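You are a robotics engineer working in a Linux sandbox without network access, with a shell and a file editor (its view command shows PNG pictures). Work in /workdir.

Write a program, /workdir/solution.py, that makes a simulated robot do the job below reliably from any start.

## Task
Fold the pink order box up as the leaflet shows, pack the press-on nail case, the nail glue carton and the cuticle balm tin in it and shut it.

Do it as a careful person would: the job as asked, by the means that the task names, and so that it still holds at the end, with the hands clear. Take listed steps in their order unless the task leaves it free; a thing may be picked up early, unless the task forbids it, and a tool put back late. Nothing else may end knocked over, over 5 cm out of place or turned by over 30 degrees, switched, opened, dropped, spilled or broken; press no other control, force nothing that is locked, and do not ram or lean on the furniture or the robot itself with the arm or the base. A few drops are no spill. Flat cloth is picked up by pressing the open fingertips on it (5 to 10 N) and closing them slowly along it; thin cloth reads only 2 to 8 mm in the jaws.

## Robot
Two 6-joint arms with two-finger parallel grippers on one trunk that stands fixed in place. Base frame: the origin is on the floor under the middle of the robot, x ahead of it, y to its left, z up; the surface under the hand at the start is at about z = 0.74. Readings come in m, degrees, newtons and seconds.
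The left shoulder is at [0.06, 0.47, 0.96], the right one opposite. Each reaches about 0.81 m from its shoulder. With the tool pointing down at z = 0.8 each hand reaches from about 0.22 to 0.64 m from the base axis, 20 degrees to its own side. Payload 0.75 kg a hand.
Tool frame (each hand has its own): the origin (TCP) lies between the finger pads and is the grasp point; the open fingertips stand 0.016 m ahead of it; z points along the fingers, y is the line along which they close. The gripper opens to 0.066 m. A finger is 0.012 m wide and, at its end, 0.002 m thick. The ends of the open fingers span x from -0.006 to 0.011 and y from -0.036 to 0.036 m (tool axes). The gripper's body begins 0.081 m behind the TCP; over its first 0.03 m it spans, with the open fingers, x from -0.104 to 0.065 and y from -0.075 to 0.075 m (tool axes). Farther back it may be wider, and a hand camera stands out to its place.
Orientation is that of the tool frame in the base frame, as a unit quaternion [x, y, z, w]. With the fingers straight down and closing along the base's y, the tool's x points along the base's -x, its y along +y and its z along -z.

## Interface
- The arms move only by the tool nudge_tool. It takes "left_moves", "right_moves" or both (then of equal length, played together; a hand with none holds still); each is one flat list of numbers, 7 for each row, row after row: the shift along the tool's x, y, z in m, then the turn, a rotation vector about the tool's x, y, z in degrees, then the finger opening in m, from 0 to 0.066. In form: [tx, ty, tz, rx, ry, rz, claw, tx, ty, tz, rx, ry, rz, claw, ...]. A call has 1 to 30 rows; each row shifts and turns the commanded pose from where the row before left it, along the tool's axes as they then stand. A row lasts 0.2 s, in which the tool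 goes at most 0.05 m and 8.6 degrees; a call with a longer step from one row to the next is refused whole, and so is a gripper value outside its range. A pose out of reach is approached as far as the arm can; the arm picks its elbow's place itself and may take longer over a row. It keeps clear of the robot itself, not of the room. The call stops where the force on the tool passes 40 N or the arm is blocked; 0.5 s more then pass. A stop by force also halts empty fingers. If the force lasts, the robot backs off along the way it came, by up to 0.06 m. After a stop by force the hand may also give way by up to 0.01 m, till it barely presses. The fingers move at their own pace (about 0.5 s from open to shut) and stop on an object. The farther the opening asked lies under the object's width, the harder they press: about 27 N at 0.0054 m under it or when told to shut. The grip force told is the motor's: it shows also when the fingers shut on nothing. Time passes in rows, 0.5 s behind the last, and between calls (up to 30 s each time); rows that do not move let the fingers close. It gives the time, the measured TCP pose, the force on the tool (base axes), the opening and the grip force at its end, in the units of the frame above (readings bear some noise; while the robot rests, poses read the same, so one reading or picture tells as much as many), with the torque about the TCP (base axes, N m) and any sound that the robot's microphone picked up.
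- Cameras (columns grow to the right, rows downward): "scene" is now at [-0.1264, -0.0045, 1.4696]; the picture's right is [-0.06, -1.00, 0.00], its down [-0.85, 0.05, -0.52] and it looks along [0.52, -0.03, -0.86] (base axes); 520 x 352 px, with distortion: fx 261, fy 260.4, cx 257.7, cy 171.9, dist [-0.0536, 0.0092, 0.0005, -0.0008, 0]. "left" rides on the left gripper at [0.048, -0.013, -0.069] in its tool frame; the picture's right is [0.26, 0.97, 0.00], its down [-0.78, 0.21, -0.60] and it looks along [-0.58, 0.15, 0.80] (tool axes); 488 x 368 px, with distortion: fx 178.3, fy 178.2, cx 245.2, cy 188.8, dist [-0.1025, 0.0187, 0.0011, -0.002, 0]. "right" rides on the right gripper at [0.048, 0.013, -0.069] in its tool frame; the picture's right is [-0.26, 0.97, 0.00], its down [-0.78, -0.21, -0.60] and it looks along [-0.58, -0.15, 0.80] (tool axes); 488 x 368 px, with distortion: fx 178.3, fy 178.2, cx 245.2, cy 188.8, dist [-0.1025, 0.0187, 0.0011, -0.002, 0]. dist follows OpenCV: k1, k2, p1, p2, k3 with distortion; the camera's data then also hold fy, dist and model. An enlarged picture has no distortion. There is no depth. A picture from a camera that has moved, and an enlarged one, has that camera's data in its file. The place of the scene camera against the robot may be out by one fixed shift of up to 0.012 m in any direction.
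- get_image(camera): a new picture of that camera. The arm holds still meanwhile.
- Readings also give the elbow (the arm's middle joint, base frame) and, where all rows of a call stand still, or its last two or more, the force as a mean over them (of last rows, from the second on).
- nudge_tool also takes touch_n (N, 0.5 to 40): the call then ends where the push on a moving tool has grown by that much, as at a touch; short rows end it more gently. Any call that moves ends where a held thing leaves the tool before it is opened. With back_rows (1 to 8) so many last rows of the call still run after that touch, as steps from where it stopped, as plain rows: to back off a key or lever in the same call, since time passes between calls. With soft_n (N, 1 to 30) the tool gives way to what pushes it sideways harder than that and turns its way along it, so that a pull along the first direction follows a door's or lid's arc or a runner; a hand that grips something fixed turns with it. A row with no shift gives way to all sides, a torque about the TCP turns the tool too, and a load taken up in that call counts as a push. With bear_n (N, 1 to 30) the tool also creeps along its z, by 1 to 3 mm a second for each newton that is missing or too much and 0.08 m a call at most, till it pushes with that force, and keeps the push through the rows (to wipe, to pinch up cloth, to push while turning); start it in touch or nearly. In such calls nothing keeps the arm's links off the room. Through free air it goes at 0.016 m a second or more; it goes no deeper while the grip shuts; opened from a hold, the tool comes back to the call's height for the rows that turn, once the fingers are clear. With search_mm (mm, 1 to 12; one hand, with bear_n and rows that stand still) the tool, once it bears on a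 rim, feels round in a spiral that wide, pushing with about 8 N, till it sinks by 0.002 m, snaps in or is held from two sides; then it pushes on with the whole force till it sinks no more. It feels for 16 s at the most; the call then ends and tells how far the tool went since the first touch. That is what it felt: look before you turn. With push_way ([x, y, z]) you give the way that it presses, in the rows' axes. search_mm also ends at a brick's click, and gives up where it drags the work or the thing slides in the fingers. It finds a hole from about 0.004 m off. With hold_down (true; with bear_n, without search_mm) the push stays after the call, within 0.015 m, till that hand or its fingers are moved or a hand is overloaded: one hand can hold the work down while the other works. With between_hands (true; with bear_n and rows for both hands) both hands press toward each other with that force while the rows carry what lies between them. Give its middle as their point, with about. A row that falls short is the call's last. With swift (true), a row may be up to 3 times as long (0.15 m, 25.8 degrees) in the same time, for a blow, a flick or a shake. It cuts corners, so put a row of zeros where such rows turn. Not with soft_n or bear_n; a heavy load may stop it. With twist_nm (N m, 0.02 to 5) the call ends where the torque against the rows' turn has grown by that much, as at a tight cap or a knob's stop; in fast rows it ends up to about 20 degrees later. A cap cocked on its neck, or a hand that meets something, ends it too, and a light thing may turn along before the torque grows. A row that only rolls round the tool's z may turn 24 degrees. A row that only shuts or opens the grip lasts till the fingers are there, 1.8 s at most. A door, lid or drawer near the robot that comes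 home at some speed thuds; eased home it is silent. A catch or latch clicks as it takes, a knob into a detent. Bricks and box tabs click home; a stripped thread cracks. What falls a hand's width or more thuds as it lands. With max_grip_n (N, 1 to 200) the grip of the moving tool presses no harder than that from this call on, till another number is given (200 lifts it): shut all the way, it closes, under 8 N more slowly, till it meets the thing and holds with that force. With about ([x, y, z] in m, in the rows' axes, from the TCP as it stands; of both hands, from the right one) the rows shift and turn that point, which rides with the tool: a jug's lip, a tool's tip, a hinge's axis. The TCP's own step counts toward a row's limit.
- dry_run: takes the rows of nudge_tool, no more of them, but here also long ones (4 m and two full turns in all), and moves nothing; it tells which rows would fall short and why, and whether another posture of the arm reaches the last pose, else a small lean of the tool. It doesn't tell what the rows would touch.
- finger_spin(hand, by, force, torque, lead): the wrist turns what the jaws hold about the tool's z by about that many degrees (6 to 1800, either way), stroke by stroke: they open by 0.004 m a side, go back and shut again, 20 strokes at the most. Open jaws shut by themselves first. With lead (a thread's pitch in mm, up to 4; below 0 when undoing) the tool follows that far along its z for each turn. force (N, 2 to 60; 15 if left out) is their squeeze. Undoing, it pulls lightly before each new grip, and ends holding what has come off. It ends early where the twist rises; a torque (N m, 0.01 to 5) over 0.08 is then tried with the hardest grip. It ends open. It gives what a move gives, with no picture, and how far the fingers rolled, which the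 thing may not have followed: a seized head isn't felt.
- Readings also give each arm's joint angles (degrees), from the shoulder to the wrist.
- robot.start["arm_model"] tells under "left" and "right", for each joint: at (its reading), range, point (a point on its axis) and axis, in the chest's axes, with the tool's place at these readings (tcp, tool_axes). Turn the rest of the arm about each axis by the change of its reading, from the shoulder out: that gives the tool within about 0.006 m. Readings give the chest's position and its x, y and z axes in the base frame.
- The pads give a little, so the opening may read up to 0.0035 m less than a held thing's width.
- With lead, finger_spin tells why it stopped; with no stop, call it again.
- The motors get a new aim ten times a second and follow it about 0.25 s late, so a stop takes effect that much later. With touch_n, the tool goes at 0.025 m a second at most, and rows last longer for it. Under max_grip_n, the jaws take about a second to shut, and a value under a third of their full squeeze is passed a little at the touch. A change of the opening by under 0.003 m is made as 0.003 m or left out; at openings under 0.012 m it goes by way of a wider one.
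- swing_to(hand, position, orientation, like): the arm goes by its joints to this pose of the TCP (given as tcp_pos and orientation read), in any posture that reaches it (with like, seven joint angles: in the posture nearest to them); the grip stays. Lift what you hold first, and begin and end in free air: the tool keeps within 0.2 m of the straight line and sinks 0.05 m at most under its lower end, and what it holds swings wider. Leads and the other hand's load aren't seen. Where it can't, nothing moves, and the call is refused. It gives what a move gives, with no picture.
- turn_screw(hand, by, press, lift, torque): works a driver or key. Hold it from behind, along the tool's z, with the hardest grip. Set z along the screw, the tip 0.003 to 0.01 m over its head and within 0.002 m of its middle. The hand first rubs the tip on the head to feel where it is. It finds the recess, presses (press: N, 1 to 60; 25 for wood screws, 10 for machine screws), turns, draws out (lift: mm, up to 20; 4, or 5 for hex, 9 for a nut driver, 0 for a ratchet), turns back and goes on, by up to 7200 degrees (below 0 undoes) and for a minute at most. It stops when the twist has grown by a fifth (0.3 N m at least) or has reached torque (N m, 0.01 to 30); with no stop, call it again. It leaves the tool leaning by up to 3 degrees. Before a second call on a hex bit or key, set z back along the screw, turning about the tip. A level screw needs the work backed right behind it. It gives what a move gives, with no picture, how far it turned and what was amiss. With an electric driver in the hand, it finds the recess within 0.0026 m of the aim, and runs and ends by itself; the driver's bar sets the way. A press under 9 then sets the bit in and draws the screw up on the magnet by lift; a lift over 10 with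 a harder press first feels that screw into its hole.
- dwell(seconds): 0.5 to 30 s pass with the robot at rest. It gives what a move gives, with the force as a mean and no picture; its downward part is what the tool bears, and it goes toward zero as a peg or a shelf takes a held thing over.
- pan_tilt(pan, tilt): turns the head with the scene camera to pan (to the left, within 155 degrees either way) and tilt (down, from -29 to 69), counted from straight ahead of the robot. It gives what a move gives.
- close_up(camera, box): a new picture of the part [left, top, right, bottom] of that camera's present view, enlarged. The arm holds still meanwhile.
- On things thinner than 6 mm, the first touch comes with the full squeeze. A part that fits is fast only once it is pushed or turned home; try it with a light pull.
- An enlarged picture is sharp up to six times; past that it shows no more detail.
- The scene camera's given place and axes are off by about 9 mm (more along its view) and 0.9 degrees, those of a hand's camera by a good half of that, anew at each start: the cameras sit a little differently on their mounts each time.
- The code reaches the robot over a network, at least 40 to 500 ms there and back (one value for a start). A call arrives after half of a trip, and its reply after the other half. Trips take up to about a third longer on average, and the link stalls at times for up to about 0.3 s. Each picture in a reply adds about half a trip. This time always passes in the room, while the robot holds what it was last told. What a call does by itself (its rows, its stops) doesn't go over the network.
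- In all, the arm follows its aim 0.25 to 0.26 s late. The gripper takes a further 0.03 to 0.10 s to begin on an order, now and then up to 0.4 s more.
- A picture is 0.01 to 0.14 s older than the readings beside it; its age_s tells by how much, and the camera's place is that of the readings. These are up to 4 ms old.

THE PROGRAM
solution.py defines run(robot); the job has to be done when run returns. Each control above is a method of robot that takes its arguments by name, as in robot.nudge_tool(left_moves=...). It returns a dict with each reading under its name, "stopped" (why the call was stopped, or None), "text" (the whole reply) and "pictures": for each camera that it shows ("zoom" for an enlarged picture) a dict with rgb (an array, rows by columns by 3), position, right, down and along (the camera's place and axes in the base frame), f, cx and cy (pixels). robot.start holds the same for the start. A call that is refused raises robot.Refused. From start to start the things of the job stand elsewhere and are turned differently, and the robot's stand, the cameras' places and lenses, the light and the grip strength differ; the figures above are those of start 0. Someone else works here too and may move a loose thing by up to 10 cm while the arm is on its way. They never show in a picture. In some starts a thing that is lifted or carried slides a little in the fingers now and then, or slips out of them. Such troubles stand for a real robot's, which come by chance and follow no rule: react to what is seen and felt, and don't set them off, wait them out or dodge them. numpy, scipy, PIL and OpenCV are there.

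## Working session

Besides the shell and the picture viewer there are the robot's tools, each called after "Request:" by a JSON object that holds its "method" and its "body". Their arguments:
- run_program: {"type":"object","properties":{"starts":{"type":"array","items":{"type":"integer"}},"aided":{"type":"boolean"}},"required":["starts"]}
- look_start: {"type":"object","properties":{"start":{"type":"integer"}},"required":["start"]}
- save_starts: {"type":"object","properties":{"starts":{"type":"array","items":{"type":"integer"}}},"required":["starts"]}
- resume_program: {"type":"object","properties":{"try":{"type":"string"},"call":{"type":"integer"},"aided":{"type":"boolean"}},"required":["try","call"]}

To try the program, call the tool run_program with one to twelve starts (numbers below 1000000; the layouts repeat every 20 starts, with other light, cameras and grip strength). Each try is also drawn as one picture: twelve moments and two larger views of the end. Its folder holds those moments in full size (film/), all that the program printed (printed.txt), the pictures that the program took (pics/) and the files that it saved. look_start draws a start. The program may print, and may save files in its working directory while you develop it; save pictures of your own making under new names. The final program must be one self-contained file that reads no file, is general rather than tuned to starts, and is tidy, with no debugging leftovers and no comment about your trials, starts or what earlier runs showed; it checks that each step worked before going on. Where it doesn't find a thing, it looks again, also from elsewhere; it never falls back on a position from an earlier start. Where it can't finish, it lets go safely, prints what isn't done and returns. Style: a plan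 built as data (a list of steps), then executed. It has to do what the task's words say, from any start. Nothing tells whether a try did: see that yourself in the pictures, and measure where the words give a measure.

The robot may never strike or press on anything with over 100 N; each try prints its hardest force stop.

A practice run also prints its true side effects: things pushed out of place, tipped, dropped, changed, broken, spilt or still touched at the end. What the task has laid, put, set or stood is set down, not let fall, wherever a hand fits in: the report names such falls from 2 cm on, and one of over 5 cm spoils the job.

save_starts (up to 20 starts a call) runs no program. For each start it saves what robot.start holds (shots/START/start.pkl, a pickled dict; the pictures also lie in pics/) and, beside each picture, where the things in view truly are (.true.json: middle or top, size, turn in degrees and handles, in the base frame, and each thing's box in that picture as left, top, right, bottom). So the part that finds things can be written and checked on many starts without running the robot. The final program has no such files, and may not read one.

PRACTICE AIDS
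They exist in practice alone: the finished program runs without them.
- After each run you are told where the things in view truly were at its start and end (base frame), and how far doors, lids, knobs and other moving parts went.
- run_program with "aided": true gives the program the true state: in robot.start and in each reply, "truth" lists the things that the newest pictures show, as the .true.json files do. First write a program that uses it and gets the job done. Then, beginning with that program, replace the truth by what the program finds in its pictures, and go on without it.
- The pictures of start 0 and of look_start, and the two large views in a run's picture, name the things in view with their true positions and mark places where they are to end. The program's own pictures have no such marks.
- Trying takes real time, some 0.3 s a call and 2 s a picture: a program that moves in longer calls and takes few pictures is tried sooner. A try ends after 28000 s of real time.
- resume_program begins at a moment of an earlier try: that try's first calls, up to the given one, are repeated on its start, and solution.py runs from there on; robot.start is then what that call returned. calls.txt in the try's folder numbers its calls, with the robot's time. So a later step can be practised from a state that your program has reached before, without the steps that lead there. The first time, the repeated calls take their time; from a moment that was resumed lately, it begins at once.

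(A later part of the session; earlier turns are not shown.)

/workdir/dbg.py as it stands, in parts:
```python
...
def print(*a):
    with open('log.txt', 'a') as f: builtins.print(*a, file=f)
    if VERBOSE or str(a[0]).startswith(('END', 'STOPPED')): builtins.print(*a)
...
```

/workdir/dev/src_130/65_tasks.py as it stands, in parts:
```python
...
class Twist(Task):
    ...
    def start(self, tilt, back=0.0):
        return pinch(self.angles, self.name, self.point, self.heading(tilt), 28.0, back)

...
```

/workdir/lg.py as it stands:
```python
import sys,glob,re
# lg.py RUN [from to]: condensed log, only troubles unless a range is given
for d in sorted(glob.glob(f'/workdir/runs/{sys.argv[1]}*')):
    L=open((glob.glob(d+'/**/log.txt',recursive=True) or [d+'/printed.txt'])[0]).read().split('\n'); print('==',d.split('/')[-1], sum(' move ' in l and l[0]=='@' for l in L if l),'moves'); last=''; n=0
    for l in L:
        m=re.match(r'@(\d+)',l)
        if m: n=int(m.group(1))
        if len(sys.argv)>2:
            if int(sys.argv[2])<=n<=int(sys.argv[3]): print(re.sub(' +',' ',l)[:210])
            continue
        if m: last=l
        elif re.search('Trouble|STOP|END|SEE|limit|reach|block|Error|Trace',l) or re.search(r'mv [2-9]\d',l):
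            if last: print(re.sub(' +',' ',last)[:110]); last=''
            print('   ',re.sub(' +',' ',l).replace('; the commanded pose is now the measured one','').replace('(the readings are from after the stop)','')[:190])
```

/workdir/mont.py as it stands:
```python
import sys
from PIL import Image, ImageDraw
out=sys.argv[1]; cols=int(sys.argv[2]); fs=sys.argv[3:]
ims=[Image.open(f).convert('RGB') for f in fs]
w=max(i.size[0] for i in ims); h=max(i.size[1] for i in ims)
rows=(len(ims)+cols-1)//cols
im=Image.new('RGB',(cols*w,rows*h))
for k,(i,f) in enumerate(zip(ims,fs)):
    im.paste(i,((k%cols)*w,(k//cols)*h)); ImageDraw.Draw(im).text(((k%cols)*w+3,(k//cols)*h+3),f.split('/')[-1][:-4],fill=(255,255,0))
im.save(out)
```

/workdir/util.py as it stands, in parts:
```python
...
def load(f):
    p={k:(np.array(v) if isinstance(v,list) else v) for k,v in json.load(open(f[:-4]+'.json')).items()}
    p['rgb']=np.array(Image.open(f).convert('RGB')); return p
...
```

```bash
cd /workdir && cat src/20_arms.py src/45_room.py; ls runs/130_start91/pics | tail -12; cat shots/11/*scene*.true.json 2>/dev/null | head -60; ls shots/11 shots/11/pics
```

```text
# ---------------------------------------------------------------- arms

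UPPER_ARM, ELBOW_SET, FOREARM, WRIST_TO_TCP = np.hypot(60.0, 300.0), np.degrees(np.arctan2(60, 300)), 300.0, 199.7
TIP = np.array([4.0, 0.0, 15.5])
JOINT_LAG = np.array([0.12, 0.55, 0.42, 0.2, 0.17, 0.13])
JOINT_SAG = np.array([0.0, 0.9, 0.45, 0.0, 0.0, 0.0])
JOINT_SPRING = np.array([65.0, 265.0, 227.0, 60.0, 60.0, 30.0])  # N m a radian
CAMERA_MOUNT = {"left": pose([47.8, -12.7, -69.3], rot_vec([-31.16, -23.98, 72.44])),
                "right": pose([47.8, 12.7, -69.3], rot_vec([-25.67, -33.40, 100.81]))}


class Arm:
    """One arm: its kinematics, the errors of its joint readings and the pose it was last told."""

    def __init__(self, name):
        self.name = name
        self.shoulder = np.array([60.0, -470.0 * SIDES[name], 960.0])
        self.offset, self.mount = np.zeros(6), CAMERA_MOUNT[name]
        self.sag, self.lead, self.push = JOINT_SAG, np.zeros(6), NONE
        self.q = self.goal = self.told = None
        self.opening, self.gap, self.squeeze, self.load = OPEN, OPEN, 0.0, 0.0

    def fk(self, q):
        upper = rot_z(q[0]) @ rot_y(q[1] + ELBOW_SET)
        fore = rot_z(q[0]) @ rot_y(q[1] + q[2])
        R = fore @ rot_z(q[3]) @ rot_y(q[4]) @ rot_z(q[5])
        return pose(self.shoulder + upper[:, 2] * UPPER_ARM + fore[:, 2] * FOREARM + R[:, 2] * WRIST_TO_TCP, R)

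    def ik(self, T):
        """Joint angles for one pose or for an array of poses."""
        x, y, z = np.moveaxis(T[..., :3, 3] - T[..., :3, 2] * WRIST_TO_TCP - self.shoulder, -1, 0)
        bend = np.arccos(np.clip((x * x + y * y + z * z - UPPER_ARM ** 2 - FOREARM ** 2) / (2 * UPPER_ARM * FOREARM), -1, 1))
        up = np.arctan2(np.hypot(x, y), z) - np.arctan2(FOREARM * np.sin(bend), UPPER_ARM + FOREARM * np.cos(bend))
        turn, slope = np.arctan2(y, x)[..., None], (up + bend)[..., None]
        out = np.cos(turn) * T[..., 0, :3] + np.sin(turn) * T[..., 1, :3]
        v = np.cos(turn) * T[..., 1, :3] - np.sin(turn) * T[..., 0, :3]
        u, w = np.cos(slope) * out - np.sin(slope) * T[..., 2, :3], np.sin(slope) * out + np.cos(slope) * T[..., 2, :3]
        wrist = [np.arctan2(v[..., 2], u[..., 2]), np.arccos(np.clip(w[..., 2], -1, 1)), np.arctan2(w[..., 1], -w[..., 0])]
        return np.degrees(np.stack([turn[..., 0], up, bend, *wrist], -1)) + [0, -ELBOW_SET, ELBOW_SET, 0, 0, 0]

    def joints_for(self, T):
        """The readings at which the tool truly is at T."""
        return self.ik(T) - self.offset

    @staticmethod
    def slack(q, spin=True):
        """Degrees left to the nearest joint limit or awkward posture."""
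        q = np.moveaxis(q, -1, 0)
        return np.min([68 - q[1], q[1] + 60, (q[2] - 24) / 2, 160 - q[2], 120 - abs(q[3]), q[4] - 12, 122 - q[4],
                       172 - spin * abs(q[5])], 0)

    def forearm(self, T):
        """Points along the forearm for each of an array of tool poses."""
        q, wrist = self.ik(T), T[..., :3, 3] - T[..., :3, 2] * WRIST_TO_TCP
        slope = q[..., 1] + q[..., 2]
        along = np.stack([cos(q[..., 0]) * sin(slope), sin(q[..., 0]) * sin(slope), cos(slope)], -1)
        return wrist[..., None, :] - np.linspace(0, FOREARM, 7)[:, None] * along[..., None, :]

    def levers(self, q):
        """Metres that the fingertips go for a radian of each joint."""
        tips = [carry(self.fk(q + e), TIP) for e in np.vstack([np.zeros(6), 0.01 * np.eye(6)])]
        return (np.array(tips[1:]) - tips[0]) / 1000 / np.radians(0.01)

    def give(self, way):
        """Millimetres that the fingertips yield that way for each newton."""
        return 1000 * np.sum((self.levers(self.goal) @ way) ** 2 / JOINT_SPRING)

    def command(self, q, opening, push):
        """The pose to tell the arm next, so that it comes to q and presses with that force."""
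        wind_up = np.degrees(self.levers(q) @ push / JOINT_SPRING) if np.any(push) else 0
        self.lead = np.clip(self.lead + 8 * (q - self.goal), -JOINT_LAG, JOINT_LAG)
        self.goal, self.opening, self.push = q, opening, push
        self.told = self.fk(q - self.sag + self.lead + wind_up)
        return self.told

    def forget_command(self):
        """Take the measured pose as the commanded one, as the robot does at the start and after a stop."""
        self.told, self.goal, self.lead, self.sag, self.push = self.fk(self.q), self.q, np.zeros(6), JOINT_SAG, NONE

    @property
    def tool(self):
        """Where the tool truly is."""
        return self.fk(self.q + self.offset)

    @property
    def target(self):
        """Where the tool was last meant to be."""
        return self.fk(self.goal + self.offset)


class Rig:
    """Both arms, moved in joint space with their friction and sag made up for."""

    def __init__(self, robot):
        self.robot, self.clicks = robot, 0
        self.arms = {name: Arm(name) for name in SIDES}
        self.read(robot.start)
        for arm in self.arms.values():
            arm.forget_command()

    def read(self, reply):
        self.clicks += " ".join(re.findall(r"heard:.*", reply["text"])).count("click")
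        for name, arm in self.arms.items():
            R = Rotation.from_quat(reply[name + "_orientation"]).as_matrix()
            arm.q = arm.ik(pose(np.array(reply[name + "_tcp_pos"]) * 1000, R))
            arm.gap, arm.squeeze = reply[name + "_opening"] * 1000, reply[name + "_grasp_force"]
            arm.load = np.linalg.norm(reply[name + "_force"])
        return reply

    def anchor(self, arm, T=None):
        """Tell the arm as an absolute pose what it was last told, or else T."""
        if T is not None:
            arm.told, arm.goal, arm.lead, arm.sag, arm.push = T, arm.ik(T), np.zeros(6), JOINT_SAG, NONE
        try:
            self.read(self.robot.swing_to(hand=arm.name, position=list(arm.told[:3, 3] / 1000),
                                          orientation=list(Rotation.from_matrix(arm.told[:3, :3]).as_quat())))
        except self.robot.Refused:
            arm.told = arm.fk(arm.q)

    def send(self, tracks, **options):
        """One call with a row for each (joints, opening, push); tells how many rows were run.

        Card that leaves the fingers stops the robot, but is no reason to give up."""
        states, moves = {arm: [dict(vars(arm))] for arm in tracks}, {arm.name + "_moves": [] for arm in tracks}
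        for arm, track in tracks.items():
            for row in track:
                shift = inverse(arm.told) @ arm.command(*row)
                moves[arm.name + "_moves"] += [float(value) for value in (*shift[:3, 3] / 1000, *turn_of(shift[:3, :3]), row[1] / 1000)]
                states[arm].append(dict(vars(arm)))
        try:
            reply = self.robot.nudge_tool(**moves, **options)
        except self.robot.Refused as refusal:
            reply = {"stopped": f"refused: {refusal}"}
        why = reply["stopped"] or ("out of reach" if "short" in reply["text"] else "")
        count = int(re.search(r"row (\d+)", why).group(1)) if "left the tool" in why else len(track) * (not why)
        for arm in tracks:
            vars(arm).update(states[arm][count])
        if "text" in reply:
            self.read(reply)
        for arm in self.arms.values() if why else ():
            self.anchor(arm) if count else arm.forget_command()
        if not count:
            raise Trouble(f"a move was stopped: {why}")
        return count

    def play(self, tracks, rest=0, **options):
        """Run {arm: [(joints, opening, push), ...]}, and then so many rows at rest."""
        first, count = 0, max(len(track) for track in tracks.values()) + rest
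        tracks = {arm: list(track) + [track[-1]] * (count - len(track)) for arm, track in tracks.items()}
        while first < count:
            first += self.send({arm: track[first:first + 30] for arm, track in tracks.items()}, **options)

    @staticmethod
    def track(arm, waypoints, speed, by_joints=False):
        """Rows that lead through the waypoints (true pose, opening, push) at about that speed (mm a second)."""
        track, A, qa, opening, push = [], arm.target, arm.goal, arm.opening, arm.push
        for B, new_opening, new_push in waypoints:
            qb = arm.joints_for(B)
            if arm.slack(qb) < min(-3, arm.slack(qa)):
                raise Trouble(f"the {arm.name} hand cannot reach {B[:3, 3].round()}")
            needs = [np.linalg.norm(B[:3, 3] - A[:3, 3]) / (0.2 * speed), np.linalg.norm(turn_of(A[:3, :3].T @ B[:3, :3])) / 6,
                     np.linalg.norm(new_push - push) / 3, by_joints * np.linalg.norm((qb - qa) / [3.5, 3.5, 4, 5, 5, 6])]
            for t in steps(0, max(needs) + 1e-6, 1)[1:] / (max(needs) + 1e-6):
                q = qa + (qb - qa) * t if by_joints else arm.joints_for(blend(A, B, t))
                track.append((q, opening + (new_opening - opening) * t, push + (new_push - push) * t))
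            A, qa, opening, push = B, qb, new_opening, new_push
        return track

    def grip(self, arm, opening, **options):
        self.play({arm: [(arm.goal, opening, arm.push)]}, rest=4, **options)
        return arm.gap

    def dwell(self, seconds):
        self.read(self.robot.dwell(seconds=seconds))

    def settle(self, arm, tolerance=1.0):
        """In free air: trim the command until the tool is where it was meant to be."""
        for _ in range(4):
            if np.linalg.norm(arm.tool[:3, 3] - arm.target[:3, 3]) < tolerance:
                break
            miss = np.clip(arm.goal - arm.q, -2, 2)
            lead = np.clip(arm.lead + 12 * miss, -JOINT_LAG, JOINT_LAG)
            arm.sag = np.clip(arm.sag - 0.8 * miss * (lead * arm.lead > 0), JOINT_SAG - 1.2, JOINT_SAG + 1.2)
            arm.lead = lead
            self.play({arm: [(arm.goal, arm.opening, arm.push)]}, rest=1)
# ---------------------------------------------------------------- room for the hands and the box

BODY_BLOCKS = np.array([((-30, 26), (-75, 75), (-100, -76)), ((-28, 26), (-28, 28), (-225, -100)),
                        ((-114, -60), (-22, 22), (-138, -95)), ((-60, -28), (-14, 14), (-135, -112)),
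                        ((26, 66), (-24, 24), (-90, -68))], float)
FINGER_BLOCKS = np.array([((-2, 10), (0, 4), (6, 15.5)), ((-6, 13), (0, 9), (-4, 6)), ((-12, 16), (0, 14), (-15, -4)),
                          ((-20, 18), (0, 21), (-45, -15)), ((-25, 22), (0, 26), (-81, -45))], float)
FIELD_CORNER, FIELD_CELL = np.array([-168.0, -150.0, -264.0], np.float32), 3.0


def _distance_field(blocks):
    cells = (grid(*3 * [np.arange(110)]) * FIELD_CELL + FIELD_CORNER).astype(np.float32)
    field = np.full(len(cells), 60.0, np.float32)
    for block in blocks:
        d = np.abs(cells - block.mean(1)) - np.ptp(block, axis=1) / 2
        field = np.minimum(field, np.linalg.norm(np.maximum(d, 0), axis=1) + np.minimum(d.max(1), 0))
    return field.reshape(110, 110, 110)


def _block_points(blocks, step):
    return np.vstack([grid(*(steps(low, high, step) for low, high in block)) for block in blocks])


BODY_FIELD, FINGER_FIELD = _distance_field(BODY_BLOCKS), _distance_field(FINGER_BLOCKS)
BODY_POINTS = _block_points(BODY_BLOCKS, 60)
FINGER_POINTS = np.vstack([grid(block[0], block[1, 1:], block[2, 1:]) for block in FINGER_BLOCKS])
BODY_CORNERS = np.vstack([grid([-30, 26], [-75, 75], [-76]), grid([-114], [-22, 22], [-138, -95]), grid([66], [-24, 24], [-68])])


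def hand_points(opening):
    """Points all over the gripper, in its own axes."""
    finger = FINGER_POINTS + opening / 2 * Y
    return np.vstack([BODY_POINTS, finger, finger * [1, -1, 1]])


def hand_gap(tools, points, opening=None):
    """For each tool pose, the gripper's distance from the nearest of the points; without an opening, its body's."""
    def nearest(field, local):
        cell = np.clip((local - FIELD_CORNER) / FIELD_CELL + 0.5, 0, len(field) - 1).astype(np.int16)
        return field[cell[..., 0], cell[..., 1], cell[..., 2]].min(-1, initial=60)

    local = carry(inverse(tools).astype(np.float32), points)
    gap = nearest(BODY_FIELD, local)
    if opening is None:
        return gap
    local[..., 1] = np.abs(local[..., 1]) - opening / 2
    return np.minimum(gap, nearest(FINGER_FIELD, local))


def plate_gap(points):
    """Distance of each point from the robot's own plate."""
    return np.maximum(points[..., 0] - PLATE_X, points[..., 2] - PLATE_TOP)


class Ground:
    """A map of what is not bare table. A patch with pink print on it is the leaflet and stands tall; the rest is low."""

    CELL, HIDDEN_X = 5.0, 245.0
    XS, YS = np.arange(0, 900, CELL), np.arange(-800, 800, CELL)

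    def __init__(self):
        self.taken = self.tall = np.zeros((len(self.XS), len(self.YS)), bool)
        self.low_gap = self.tall_gap = np.full(self.tall.shape, 999.0)
        self.tint = np.zeros(2)

    def survey(self, picture, place, angles, low_spots):
        def grown(mask, by):
            return cv2.dilate(mask.astype(np.uint8), cv2.getStructuringElement(cv2.MORPH_ELLIPSE, (2 * by + 1,) * 2)) > 0

        def signed_distance(mask):
            inside, outside = (cv2.distanceTransform(m.astype(np.uint8), cv2.DIST_L2, 5) for m in (mask, ~mask))
            return self.CELL * (np.minimum(outside, 200) - inside)

        view = cv2.blur(picture.top_view(self.XS, self.YS, TABLE_Z), (2, 2)) + 1
        box = grown(picture.top_view(self.XS, self.YS, TABLE_Z, picture.cover(panel_corners(place, angles))) > 0.3, 3)
        grey, tint = view.mean(2), np.log(view[..., ::2] / view[..., 1:2])
        ring = grown(box, 8) & ~box & (grey > 70)
        dark = grey < 0.42 * np.median(grey[ring])
        cells = grid(self.XS, self.YS).reshape(*grey.shape, 1, 2)
        in_view = cells[..., 0, 0] > self.HIDDEN_X
        self.tint = np.median(tint[ring], 0)
        other = in_view & ~box & ~grown(dark, 2) & (np.linalg.norm(tint - self.tint, axis=2) > 0.075)
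        other = ~grown(~grown(~grown(~other, 1), 4), 3)
        apart = np.linalg.norm(cells - np.reshape(low_spots, (-1, 2)), axis=-1).min(-1, initial=999) > 105
        patches = cv2.connectedComponents((other & apart).astype(np.uint8))[1]
        pink = pink_mask(view) & ~grown(box, 4) & (patches > 0)
        printed = (np.bincount(patches[pink], minlength=patches.max() + 1) > 40)[patches]
        self.taken = np.where(box, self.taken, other | dark & in_view)
        self.tall = np.where(box, self.tall, printed & grown(pink & printed, 22))
        self.low_gap, self.tall_gap = signed_distance(self.taken), signed_distance(self.tall)

    def gap(self, points):
        """Distance of each point from the things on the table and from its edge."""
        i = np.clip((points[..., 0] - self.XS[0]) / self.CELL + 0.5, 0, len(self.XS) - 1).astype(np.int16)
        j = np.clip((points[..., 1] - self.YS[0]) / self.CELL + 0.5, 0, len(self.YS) - 1).astype(np.int16)
        height = points[..., 2] - TABLE_Z
        return np.minimum(np.maximum(self.low_gap[i, j], height - 25), self.tall_gap[i, j] + np.maximum(height - 15, 0) / 2.3)

    def hand_room(self, tools):
        """For each tool pose, how far the gripper's body is from the table, the things on it and the plate."""
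        points = carry(tools, BODY_CORNERS)
        return np.minimum(np.minimum(self.gap(points), plate_gap(points) - 10), points[..., 2] - TABLE_Z - 5).min(-1)

    def box_gaps(self, frames, points):
        """For each of the box's frames, how far those points of it are from other things, and from the plate.

        Flat card fits under the plate."""
        placed = carry(frames, points)
        return np.min([self.gap(placed), plate_gap(placed) + np.where(points[:, 2] > 8, -10, 90)], -1, initial=99)

    def box_room(self, frames, points):
        return self.box_gaps(frames, points).min(0)
924_zoom.json
924_zoom.png
925_zoom.json
925_zoom.png
926_scene.json
926_scene.png
927_zoom.json
927_zoom.png
928_zoom.json
928_zoom.png
929_zoom.json
929_zoom.png
shots/11:
pics
start.pkl

shots/11/pics:
000_left.json
000_left.png
000_left.true.json
000_right.json
000_right.png
000_right.true.json
000_scene.json
000_scene.png
000_scene.true.json
```

```bash
cd /workdir && python3 mont.py v/m.png 2 runs/130_start91/pics/926_scene.png runs/130_start91/pics/927_zoom.png && python3 - <<'E'
import json,glob,numpy as np
for s in range(20):
    t=json.load(open(f'shots/{s}/pics/000_scene.true.json'))
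    if s==11: print(json.dumps(t)[:2500])
E
```

```text
{"time_s": 0.0, "things": [{"name": "pink order box", "centre": [0.386, -0.123, 0.741], "size": [0.163, 0.133, 0.003], "yaw": -130.0, "tilt": 0, "foot_top_z": [0.74, 0.743], "box": [296, 190, 352, 239]}, {"name": "press-on nail case", "centre": [0.59, -0.03, 0.756], "size": [0.08, 0.045, 0.017], "yaw": -141.0, "tilt": 0, "foot_top_z": [0.748, 0.765], "box": [295, 159, 314, 175]}, {"name": "pink order box inside", "top": [0.387, -0.124, 0.743], "size": [0.136, 0.096], "yaw": -130.0}, {"name": "nail glue carton", "centre": [0.54, 0.032, 0.756], "size": [0.07, 0.026, 0.017], "yaw": -141.0, "tilt": 0, "foot_top_z": [0.748, 0.765], "box": [282, 166, 296, 181]}, {"name": "cuticle balm tin", "centre": [0.492, 0.09, 0.756], "size": [0.042, 0.042, 0.017], "yaw": -141.0, "tilt": 0, "foot_top_z": [0.748, 0.765], "box": [268, 175, 278, 184]}, {"name": "pink order box left front ear", "centre": [0.383, 0.017, 0.741], "handles": [[0.359, 0.025, 0.741]], "moves": "turns", "axis": [0.65, 0.76, 0.0], "pivot": [0.406, -0.001, 0.741], "now": -0.0, "shut_open": [90.0, 0.0], "box": [279, 199, 296, 214]}, {"name": "pink order box inner wall", "centre": [0.276, -0.03, 0.741], "handles": [[0.264, -0.02, 0.741]], "moves": "turns", "axis": [0.65, 0.76, 0.0], "pivot": [0.294, -0.045, 0.741], "now": 0.0, "shut_open": [90.0, 0.0], "box": [277, 216, 317, 252]}, {"name": "pink order box wall top", "centre": [0.296, -0.047, 0.741], "moves": "turns", "axis": [0.65, 0.76, 0.0], "pivot": [0.299, -0.049, 0.741], "now": -0.0, "shut_open": [90.0, 0.0], "box": [286, 214, 318, 247]}, {"name": "pink order box front wall", "centre": [0.317, -0.064, 0.741], "moves": "turns", "axis": [0.65, 0.76, 0.0], "pivot": [0.335, -0.079, 0.741], "now": -0.0, "shut_open":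 [90.0, 0.0], "box": [286, 207, 328, 247]}, {"name": "pink order box left side", "centre": [0.454, -0.042, 0.741], "moves": "turns", "axis": [0.76, -0.65, 0.0], "pivot": [0.438, -0.06, 0.741], "now": -0.0, "shut_open": [90.0, 0.0], "box": [289, 183, 319, 207]}, {"name": "pink order box right front ear", "centre": [0.247, -0.143, 0.741], "handles": [[0.233, -0.125, 0.741]], "moves": "turns", "axis": [0.65, 0.76, 0.0], "pivot": [0.269, -0.162, 0.741], "now": -0.0, "shut_open": [90.0, 0.0], "box": [318, 238, 339, 255]}, {"name": "order board", "centre": [0.54, 0.032, 0.744], "size": [0.12, 0.24, 0.008], "yaw": -141.0, "tilt": 0, "foot_top_z": [0.74, 0.748], "box": [257, 158, 319, 196]}, {"name": "pink order box right side", "centre": [0.318, -0.20
```

View /workdir/v/m.png

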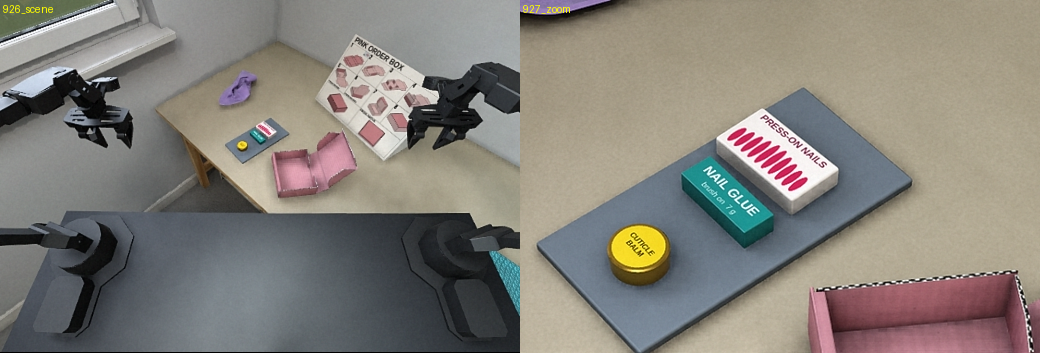

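```bash
cd /workdir && python3 - <<'E'
import pickle
s=pickle.load(open('shots/0/start.pkl','rb'))
for j in s['arm_model']['right']['joints'] if 'joints' in s['arm_model']['right'] else s['arm_model']['right'].items(): print(j)
E
python3 lg.py 130 830 900 2>/dev/null | tail -30; ls runs/130_start91 | grep -v ck_; cat dbg.py
```

```text
('at', [18.09, 2.45, 0.0, 88.74, -0.03, 89.67, 17.85])
('range', [[-175.0, 175.0], [-104.0, 70.0], [0.0, 0.0], [2.0, 178.0], [-175.0, 175.0], [-105.0, 126.0], [-175.0, 175.0]])
('point', [[0.06, -0.47, -0.0481], [0.06, -0.47, 0.0], [0.06, -0.47, 0.0], [0.1287, -0.4475, 0.2972], [0.3188, -0.3854, 0.293], [0.4138, -0.3544, 0.291], [0.4124, -0.3549, 0.1862]])
('axis', [[0.0, 0.0, 1.0], [-0.3106, 0.9505, 0.0], [0.0, 0.0, 0.0], [-0.3106, 0.9505, 0.0], [0.9503, 0.3105, -0.0207], [-0.3106, 0.9505, -0.0006], [-0.0141, -0.0052, -0.9999]])
('slides', [False, False, False, False, False, False, False])
('tcp', [0.4111, -0.3554, 0.0912])
('tool_axes', [[-0.9999, -0.0035, 0.0133], [-0.0035, 1.0, -0.0052], [-0.0133, -0.0052, -0.9999]])
== 130_start87 7 moves
@838 t1960 move R [ 322. -142. -178.] > [ 338. -126. -158.] > [ 338. -126. -158.] cpu 5
@838 t2003 right wing: R(27,)0 m16 hold [0. 0. 3.] lean 32 cpu 8
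 see 887 [0.9] mv 1 back 35 lid 11 rw 90
@887 t2104 flap: R(0, 0)0 m11 hold [0. 5. 3.] lean 24 cpu 5
 see 916 [0.91] mv 2 back 40 lid 13 flap 57
== 130_start88 4 moves
@845 t1988 press-on nail case: R(-22, 0, 0)0 m16 cpu 0
@881 t2052 nail glue carton: R(-30, 0, 0)1 m17 cpu 0
== 130_start89 7 moves
@837 t1876 nail glue carton: R(-30, 0, 0)1 m17 cpu 0
Trouble with the nail glue carton: it has been moved.
@849 t1905 nail glue carton: R(-22, 0, 0)1 m15 cpu 0
@883 t1963 move R [ 305. -124. -170.] > [ 313. -124. -176.] > [ 321. -124. -182.] cpu 10
@883 t2007 cuticle balm tin: L(22, 0, 180)1 m22 cpu 13
== 130_start90 4 moves
@853 t2132 cuticle balm tin: R(-30, 60, 0)0 m14 cpu 0
 cbt [399. 92. 0.] in box [ 59. -224.] fl 8.0 sc 0.36
@893 t2206 lid: R(16, -25)0 m13 hold [ 32. -60. 52.] lean 51 cpu 1
 lifted off, box shift 0.1
 see 938 [0.76] mv 6 back 88 lid 96 flap 89
END 938 pics 137 t 2325.8

== 130_start91 4 moves
@834 t1893 press-on nail case: R(-30, 0, 0)0 m5 cpu 4
Trouble with the press-on nail case: it has been moved.
@849 t1925 press-on nail case: R(-30, 0, 180)0 m-1 cpu 4
Trouble with the press-on nail case: something is in the way.
STOPPED there is no place where the hands could work on the press-on nail case step 6 call 873

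calls.txt
film
film.png
log.txt
pics
printed.txt
solution.py


# ---- development aids (never part of the final program)
import pickle, base64, zlib, time
np.set_printoptions(precision=1, suppress=True, linewidth=170)
import builtins
def print(*a):
    with open('log.txt', 'a') as f: builtins.print(*a, file=f)
    if VERBOSE or str(a[0]).startswith(('END', 'STOPPED')): builtins.print(*a)
TRUE_PTS = {'front': ('front wall', (0, -66.6), (0, -90.1)), 'top': ('wall top', (0, -113.6), (0, -117.1)), 'inner': ('inner wall', (0, -120.4), (0, -143.6)),
            'back': ('back wall', (0, 66.6), (0, 90.2)), 'lid': ('lid', (0, 113.7), (0, 175.2)), 'flap': ('lid flap', (0, 236.5), (0, 255.7))}
for _h, _s in (('left', -1), ('right', 1)):
    TRUE_PTS.update({_h + ' side': (_h + ' side', (_s * 81.5, 0), (_s * 105.1, 0)), _h + ' front ear': (_h + ' front ear', (_s * 105.8, -63.2), (_s * 105, -92.5)),
                     _h + ' back ear': (_h + ' back ear', (_s * 105.8, 63.2), (_s * 105, 89.8)), _h + ' wing': (_h + ' lid wing', (_s * 77, 175.3), None)})
KNOWN = []
def short(name): return ''.join(w[0] for w in name.split()) if ' ' in name else name
def true_state(truth, angles):
    angles = dict(angles); P, W = [], []; KNOWN[:] = [k for k, v in TRUE_PTS.items() if 'pink order box ' + v[0] in truth]
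    for k, (nm, piv, cen) in TRUE_PTS.items():
        t = truth.get('pink order box ' + nm)
        if t: angles[k] = t['now']
    poses = panel_poses(angles)
    for k, (nm, piv, cen) in TRUE_PTS.items():
        t = truth.get('pink order box ' + nm)
        if t:
            P.append(carry(poses[k], [*piv, 1.5])); W.append(t['pivot'])
            if cen: P.append(carry(poses[k], [*cen, 1.5])); W.append(t['centre'])
    if len(P) < 4: return None, angles
    P, W = np.array(P)[:, :2], np.array(W)[:, :2] * 1000
    p, w = P - P.mean(0), W - W.mean(0)
    yaw = np.degrees(np.arctan2(np.sum(p[:, 0] * w[:, 1] - p[:, 1] * w[:, 0]), np.sum(p * w)))
    return np.r_[W.mean(0) - rot_z(yaw)[:2, :2] @ P.mean(0), yaw], angles
class Spy:
    def __init__(self, robot, n=0):
        self._r, self.n, self.start, self.Refused, self.truth, self.t, self.pics = robot, n, robot.start, robot.Refused, {}, 0, 0
    def __getattr__(self, name):
        f = getattr(self._r, name)
        def call(**kw):
            r = f(**kw); self.n += 1; self.t = r.get('time_s', self.t)
            if 'time_s' in r: self.reply = r
            if r.get('pictures'):
                self.pics += 1
                if 'scene' in kw.get('camera', ''): self.truth = {}
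                self.truth.update({t['name']: t for t in r.get('truth', [])})
            extra = [l for l in r['text'].split('\n') if not l.startswith(('left_', 'right_', 'chest', 'head', 'time_s', 'taken', 'stops so far', 'hardest press')) and 'joints allow' not in l]
            if extra and name not in ('close_up', 'get_image'): print('   #', self.n, extra)
            return r
        return call
def patch(cls, name):
    def deco(new):
        old = getattr(cls, name)
        setattr(cls, name, lambda self, *a, **k: new(old, self, *a, **k))
    return deco
def checkpoint(job):
    s = {k: v for k, v in vars(job).items() if k not in ('robot', 'rig', 'ground', 'overview', 'found', 'busy', 'said', 'D')}
    s['arms'] = {n: vars(a) for n, a in job.rig.arms.items()}; s['clicks'] = job.rig.clicks; s['step'] = STEP[0]
    s['ground'] = {k: v.astype(np.float16) if v.dtype.kind == 'f' else v for k, v in vars(job.ground).items()}
    s['overview'] = {k: v for k, v in vars(job.overview).items() if k not in ('rgb', 'free')}
    s['found'] = {k: tuple(v) for k, v in job.found.items()}; s['D'] = getattr(job, 'D', None)
    open(f'ck_{job.robot.n}.pkl', 'wb').write(zlib.compress(pickle.dumps(s)))
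def restore(robot):
    s = pickle.loads(zlib.decompress(base64.b64decode(SAVED))); job = Job(Spy(robot, SAVED_CALL))
    for n, v in s.pop('arms').items(): vars(job.rig.arms[n]).update(v)
    job.rig.clicks = s.pop('clicks'); STEP[0] = s.pop('step')
    vars(job.ground).update({k: v.astype(float) if v.dtype.kind == 'f' else v for k, v in s.pop('ground').items()})
    job.overview = object.__new__(Picture); vars(job.overview).update(s.pop('overview'))
    if 'failures' in s: s['attempts'] = s.pop('failures')
    job.found = {k: Found(*v) for k, v in s.pop('found').items()}; vars(job).update(s)
    return job
STEP, FITS, OBS = [0], [], []
@patch(BoxFit, 'run')
def _(old, self, *a, **k):
    FITS.append(self); return old(self, *a, **k)
@patch(Job, 'observe')
def _(old, job, chains=(), *a, **k):
    del FITS[:]; before = (job.place.copy(), dict(job.angles))
    try: moved = old(job, chains, *a, **k)
    except Trouble: print('  SEE failed', job.robot.n, [round(f.support, 2) for f in FITS]); raise
    place, true = true_state(job.robot.truth, job.angles); names = [n for c in chains for n in c]; line = ''
    if place is not None:
        if getattr(job, 'D', None) is None: job.D = job.box @ inverse(on_table(place)); print('  D', job.place - place)
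        E = inverse(job.D @ on_table(place)) @ job.box; e = np.r_[E[:2, 3], heading_of(E[:, 0])]
        W = job.D @ on_table(place)
        OBS.append(dict(n=job.robot.n, before=before, chains=chains, keys=[int(p.rgb.sum()) for p in FITS[0].pictures], cams=[p.camera for p in FITS[0].pictures], place=np.r_[W[:2, 3], heading_of(W[:, 0])], true={k: true[k] for k in KNOWN}))
        pickle.dump(OBS, open('obs.pkl', 'wb'))
        if np.abs(e).max() > 2.5 or VERBOSE: line = f' err {e}'
        names += [n for n in CREASES if n not in names and abs(true[n] - job.angles[n]) > (5 if n != 'top' else 12)]
    sup = [round(float(f.support), 2) for f in FITS]
    if chains or len(names) > 1 or moved > 6 or min(sup) < 0.65 or VERBOSE:
        print(f'  see {job.robot.n} {sup} mv {moved:.0f}{line}', ' '.join(f'{short(n)} {job.angles[n]:.0f}' + (f'/{true[n]:.0f}' if n in KNOWN else '') for n in names))
    return moved
@patch(Job, 'advance')
def _(old, job, tasks, *a):
    checkpoint(job)
    if job.robot.n > STOP_CALL or sum(v for k, v in job.attempts.items() if k == tasks[0].name) >= STOP_TRIES: raise Trouble('debug stop')
    job.t0 = time.process_time(); job.ck = job.robot.n
    return old(job, tasks, *a)
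@patch(Job, 'perform')
def _(old, job, task, c):
    hold = '' if c.hold is None else f' hold {c.hold.frame[:3, 3].round()} lean {np.degrees(np.arccos(-c.hold.frame[2, 2])):.0f}'
    print(f'@{job.ck} t{job.robot.t:.0f} {task.name}: {c.worker.name[0].upper()}{c.style}{c.flip} m{c.margin:.0f}{hold} cpu {time.process_time() - job.t0:.0f}')
    return old(job, task, c)
@patch(Job, 'transfer')
def _(old, job, t):
    print(f'@{job.ck} t{job.robot.t:.0f} move {t.arm.name[0].upper()} {job.place.round()} > {t.route[5].round()} > {t.route[-1].round()} cpu {time.process_time() - job.t0:.0f}')
    return old(job, t)
@patch(Job, 'locate')
def _(old, job, article, *a, **k):
    f = old(job, article, *a, **k)
    if f.place is None: print('  not found', article.name); return f
    t = next((v for k, v in job.robot.truth.items() if article.name in k), None); line = ''
    if t and getattr(job, 'D', None) is not None:
        p = carry(job.D, np.array(t['centre']) * 1000); line = f' err {f.place[:2] - p[:2]} yaw {wrap(2 * (f.place[2] - t["yaw"])) / 2:.0f} z {p[2] - TABLE_Z:.0f}'
    if VERBOSE or f.score < 0.5 or (line and np.abs(f.place[:2] - p[:2]).max() > 3): print(f'  {short(article.name)} {f.place.round()} in box {carry(inverse(job.box), np.r_[f.place[:2], 0])[:2]} fl {f.floor} sc {f.score:.2f}{line}')
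    return f
@patch(Hand, 'take')
def _(old, hand, *a):
    old(hand, *a)
    if VERBOSE: print('   take', round(hand.arm.gap, 1))
@patch(Hand, 'go')
def _(old, hand, *w, **k):
    old(hand, *w, **k)
    if VERBOSE > 1: print('   go', hand.rig.robot.n, hand.arm.name[0], 'z %.0f' % w[-1].frame[2, 3], 'miss', hand.miss(w[-1]), 'push', w[-1].push, 'gap %.1f' % hand.arm.gap, 'G', hand.rig.robot.reply[hand.arm.name + '_grasp_force'])
    if VERBOSE > 2: peek(hand.job, hand.arm)
SAID = {}
def peek(job, arm):
    job.robot.close_up(camera='scene', box=PEEK(job)); job.robot.get_image(camera=arm.name); job.robot.n
    place, true = true_state(job.robot.truth, job.angles); new = {k: true[k] for k in KNOWN if abs(true[k] - SAID.get(k, job.angles[k])) > 1.5}; SAID.update(new)
    E = inverse(job.box) @ job.D @ on_table(place) if place is not None else np.eye(4)
    print('      ', job.robot.n, 'box', np.r_[E[:2, 3], heading_of(E[:, 0])], ' '.join(f'{short(k)} {v:.0f}' for k, v in new.items()))
def PEEK(job):
    uv = job.overview.project(carry(job.box, [0, 20, 30]))[0]; uv = np.clip(uv, [75, 51], job.overview.size - [76, 52])
    return [int(v) for v in (*uv - [74, 50], *uv + [74, 50])]
@patch(Rig, 'grip')
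def _(old, rig, arm, *a, **k):
    g = old(rig, arm, *a, **k)
    if VERBOSE > 1: print('   grip', rig.robot.n, round(g, 1))
    if VERBOSE > 2: peek(JOB[0], arm)
    return g
JOB = []
_calibrate = calibrate
def calibrate(arms, place, scene, rim, views):
    r = _calibrate(arms, place, scene, rim, views)
    print('  cal', r[0], 'worst %.2f' % r[2], len(rim.points), [len(v.rim.points) for v in views])
    return r
def run(robot):
    job = restore(robot) if SAVED else Job(Spy(robot))
    JOB.append(job)
    if SAVED and not job.ground.tint.any(): job.survey()
    try:
        if not SAVED and not any(job.calibrate() for _ in range(3)): raise Trouble('calibration')
        if FIRST_STEP is not None: STEP[0] = FIRST_STEP
        EXTRA(job)
        while STEP[0] < STOP_STEP:
            job.complete(PLAN[STEP[0]]); STEP[0] += 1
        checkpoint(job); print('END', job.robot.n, 'pics', job.robot.pics, 't', job.robot.t)
    except Trouble as trouble:
        print('STOPPED', trouble, 'step', STEP[0], 'call', job.robot.n)
def EXTRA(job): pass
@patch(Picture, 'shift_to')
def _(old, p, *a):
    s = old(p, *a); print('  lifted off, box shift %.1f' % s); return s
```

```bash
cd /workdir && sed -n 28,62p src/80_job.py; sed -n 1,75p src/40_pictures.py; grep -n "def survey_poses" -A22 src/50_calibration.py; sed -n 308,356p src/65_tasks.py
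```

```text
    # ---- looking

    def scene(self, points=None):
        """A picture of the whole scene, or of the part around the points."""
        if points is None:
            reply = self.robot.get_image(camera="scene")
        else:
            uv, size = self.overview.project(points)[0], self.overview.size
            half = np.clip(np.max((np.ptp(uv, axis=0) + 22) / size), 1 / 6, 1) * size / 2
            middle = np.clip((uv.min(0) + uv.max(0)) / 2, half, size - half)
            reply = self.robot.close_up(camera="scene", box=[int(round(v)) for v in (*middle - half, *middle + half)])
        picture = Picture(next(iter(reply["pictures"].values())))
        picture.camera = nudged(picture.given, self.scene_fix)
        return picture

    def hand_picture(self, arm):
        picture = Picture(self.robot.get_image(camera=arm.name)["pictures"][arm.name])
        picture.camera = arm.tool @ arm.mount
        return picture

    def observe(self, chains=(), trust=0.0, hidden=False, otherwise=None):
        """Measure the box's place and the angles of those creases anew; tells how far the box has moved.

        otherwise is a second guess at the angles. If the arms may be hiding the box, not seeing it changes nothing."""
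        before, angles, points = self.box, self.angles, card_points(self.angles)

        def fit_near(place, guess):
            return BoxFit([self.scene(carry(on_table(place), np.vstack([points, card_points(guess)])))], place, guess).run(chains, trust)

        def best(*fits):
            return max(fits, key=lambda fit: fit.support)

        fit = fit_near(self.place, angles)
        if fit.support < 0.6 and otherwise:
# ---------------------------------------------------------------- pictures

class Picture:
    """One picture with its lens. Camera poses have x to the right, y down and z along the view.

    free marks the pixels that are well away from anything as dark as the robot."""

    def __init__(self, data):
        self.rgb = np.asarray(data["rgb"])
        self.size = np.array(self.rgb.shape[1::-1])
        self.focal = np.array([data["f"], data.get("fy", data["f"])], float)
        self.centre = np.array([data["cx"], data["cy"]], float)
        self.dist = np.array(data.get("dist", np.zeros(5)), float)
        axes = np.stack([data["right"], data["down"], data["along"]], 1)
        self.given = pose(np.array(data["position"]) * 1000, Rotation.from_matrix(axes).as_matrix())
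        self.camera = self.given
        dark = ((self.grey < 75) & (self.magenta < 20)).astype(np.uint8)
        dark = cv2.morphologyEx(dark, cv2.MORPH_OPEN, np.ones((5, 5), np.uint8))
        self.free = 1 - cv2.dilate(dark, np.ones((9, 9), np.uint8)).astype(np.float32)

    @property
    def grey(self):
        return self.rgb.astype(np.float32).mean(2)

    @property
    def magenta(self):
        return self.rgb.astype(np.float32) @ np.array([1, -2, 1], np.float32)

    def project(self, points, camera=None):
        """Pixels of the points, and which of them lie in the picture."""
        d = carry(inverse(self.camera if camera is None else camera), points)
        x, y = np.moveaxis(d[..., :2] / np.maximum(d[..., 2:], 0.1), -1, 0)
        k1, k2, p1, p2, _ = self.dist
        r2 = x * x + y * y
        gain = 1 + k1 * np.minimum(r2, 4) + k2 * np.minimum(r2, 4) ** 2
        uv = np.stack([x * gain + 2 * p1 * x * y + p2 * (r2 + 2 * x * x), y * gain + p1 * (r2 + 2 * y * y) + 2 * p2 * x * y], -1)
        uv = np.clip(uv * self.focal + self.centre, -3000, 3000)
        return uv, (d[..., 2] > 10) & (r2 < 4) & np.all((uv > 3) & (uv < self.size - 4), -1)

    def pixels_per_mm(self, point):
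        return self.focal[0] / np.linalg.norm(point - self.camera[:3, 3])

    @staticmethod
    def at_pixels(layer, uv, border=cv2.BORDER_CONSTANT):
        rows = uv.astype(np.float32).reshape(-1, *uv.shape[-2:])
        return cv2.remap(layer, rows, None, cv2.INTER_LINEAR, borderMode=border).reshape(uv.shape[:-1] + layer.shape[2:])

    def at_points(self, layer, points):
        """A layer's values where the points are seen; zero outside the picture."""
        uv, seen = self.project(points)
        return self.at_pixels(layer, np.where(seen[..., None], uv, -9))

    def shows(self, points):
        """Which of the points are in the picture and hidden neither by an arm nor by the robot's plate."""
        eye = self.camera[:3, 3]
        at_plate = points[..., 0] + (eye[0] - points[..., 0]) * np.clip((PLATE_TOP - points[..., 2]) / (eye[2] - points[..., 2]), 0, 1)
        return (self.at_points(self.free, points) > 0.9) & (at_plate > PLATE_X)

    def top_view(self, xs, ys, z, layer=None):
        """The level plane at height z, as an array [x, y]."""
        layer = self.rgb.astype(np.float32) if layer is None else layer
        return self.at_points(layer, grid(xs, ys, [z]).reshape(len(xs), len(ys), 3))

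    def cover(self, outlines):
        """The pixels that lie within any of the outlines."""
        mask = np.zeros(self.rgb.shape[:2], np.float32)
        for corners in outlines:
            cv2.fillPoly(mask, [np.round(16 * self.project(corners)[0]).astype(np.int32)], 1.0, shift=4)
        return mask

    def shift_to(self, later, outlines):
        """About how far what lies within the outlines has moved, by a later picture of the same view."""
        first, second = self.grey.astype(np.uint8), later.grey.astype(np.uint8)
        corners = cv2.goodFeaturesToTrack(first, 80, 0.02, 8, mask=(self.cover(outlines) * self.free * later.free).astype(np.uint8))
        if corners is None:
54:def survey_poses(arm, lens, box, ground, count=6):
55-    """Poses over the blank that tell most about the arm's errors."""
56-    rng, choices = np.random.default_rng(0), []
57-    for _ in range(12000):
58-        wrist = carry(box, rng.uniform([-300, -300, 150], [300, 200, 340]))
59-        q = np.r_[arm.ik(pose(wrist + WRIST_TO_TCP * UP))[:3], rng.uniform([-50, 25, -130], [50, 110, 130])]
60-        T = arm.fk(q)
61-        if arm.slack(q) < 4 or T[2, 2] > -0.5 or T[2, 3] < TABLE_Z + 85 or ground.hand_room(T) < 55:
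62-            continue
63-        uv, seen = lens.project(carry(box, RIM_POINTS[::3]), T @ arm.mount)
64-        seen &= (uv[:, 1] < 0.5 * lens.size[1]) | (np.abs(uv[:, 0] - lens.centre[0]) < 50)
65-        if seen.mean() > 0.45 and np.linalg.norm(T[:3, 3] - box[:3, 3]) < 260:
66-            moves = [inverse(T) @ arm.fk(q + e) for e in np.eye(6)]
67-            J = np.hstack([np.array([np.r_[move[:3, 3], 3 * turn_of(move[:3, :3])] for move in moves]).T,
68-                           3 * np.eye(6)[:, 3:], np.vstack([T[:2, :3].T, np.zeros((3, 2))])])
69-            choices.append((q, seen.mean() * J.T @ J))
70-        if len(choices) == 150:
71-            break
72-    known, chosen = np.eye(11), []
73-    for _ in range(min(count, len(choices))):
74-        q, gain = choices.pop(int(np.argmax([np.linalg.slogdet(known + gain)[1] for _, gain in choices])))
75-        known, chosen = known + gain, chosen + [q]
76-    return [arm.fk(q) for q in sorted(chosen, key=lambda q: q[5])]

    def rise(self, pitch):
        """From free air until the front wall is up, with the front finger above the inner wall's edge."""
        turn = np.linspace(min(self.angles["front"], 80) - 22, 90, 7)
        rows = [(*on_panel({"front": front}, "front", 0, -108, 0)[1:], np.interp(front, [30, 70], [32, 43]), OPEN,
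                 *np.interp(front, [50, 90], [0, 5]) * np.array([sin(front), cos(front) - 0.15])) for front in turn]
        return front_rows([(rows[0][0] - 10, z, 32, OPEN) for z in (85, 50)] + rows, pitch)

    def way(self, pitch):
        roll = front_rows(self.ROLL[::3] + self.DIVE[1:], pitch)
        return [*self.rise(pitch)[::2], *roll, aside(roll[-1], 80 * UP, angles=self.outcome)]

    def perform(self, hand, pitch):
        rise = self.rise(pitch)
        hand.go(*rise[:3], settle=True)
        hand.go(*rise[3:], speed=40, rest=2)
        hand.go(*front_rows(self.ROLL[:1], pitch), rest=2)
        hand.go(*front_rows(self.ROLL[1:], pitch), speed=30)
        self.pinch_foot(hand, pitch)
        try:
            self.press(hand, pitch, self.draw_down(hand, pitch))
        finally:
            if hand.rig.clicks:
                self.chains = []
                self.job.angles.update(self.outcome)

    def pinch_foot(self, hand, pitch):
        """Slide the tabs along the floor to their slots."""
        for _ in range(4):
            hand.go(*front_rows(self.DIVE, pitch), speed=30, rest=2)
            hand.go(*front_rows([(-68.1, 4, 0, opening, 0, -2) for opening in (26, 21, 17, 13)], pitch), speed=12, rest=2)
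            hand.rig.grip(hand.arm, 0, max_grip_n=16)
            if hand.rig.grip(hand.arm, 0, max_grip_n=200) < 10:
                hand.rig.grip(hand.arm, 20)
                if hand.arm.squeeze < 2 or hand.rig.clicks:
                    return
        raise Trouble("the inner wall did not stay down")

    def draw_down(self, hand, pitch):
        """A light pinch keeps the tabs over their slots and draws them in; tells where the wall's outer face was felt."""
        low = front_rows([(-68.1, 4, 0, 13)], pitch)[0]
        hand.go(aside(low, 10 * UP, opening=20.0), speed=30, rest=2)
        hand.rig.grip(hand.arm, self.LIGHT_PINCH)
        hand.go(low._replace(opening=self.LIGHT_PINCH, push=-13 * UP), speed=20, rest=4)
        face = hand.rear_tip[1]
        hand.go(low._replace(opening=self.LIGHT_PINCH), aside(low, 4 * UP, opening=20.0), rest=3)
        return face

    @staticmethod
```

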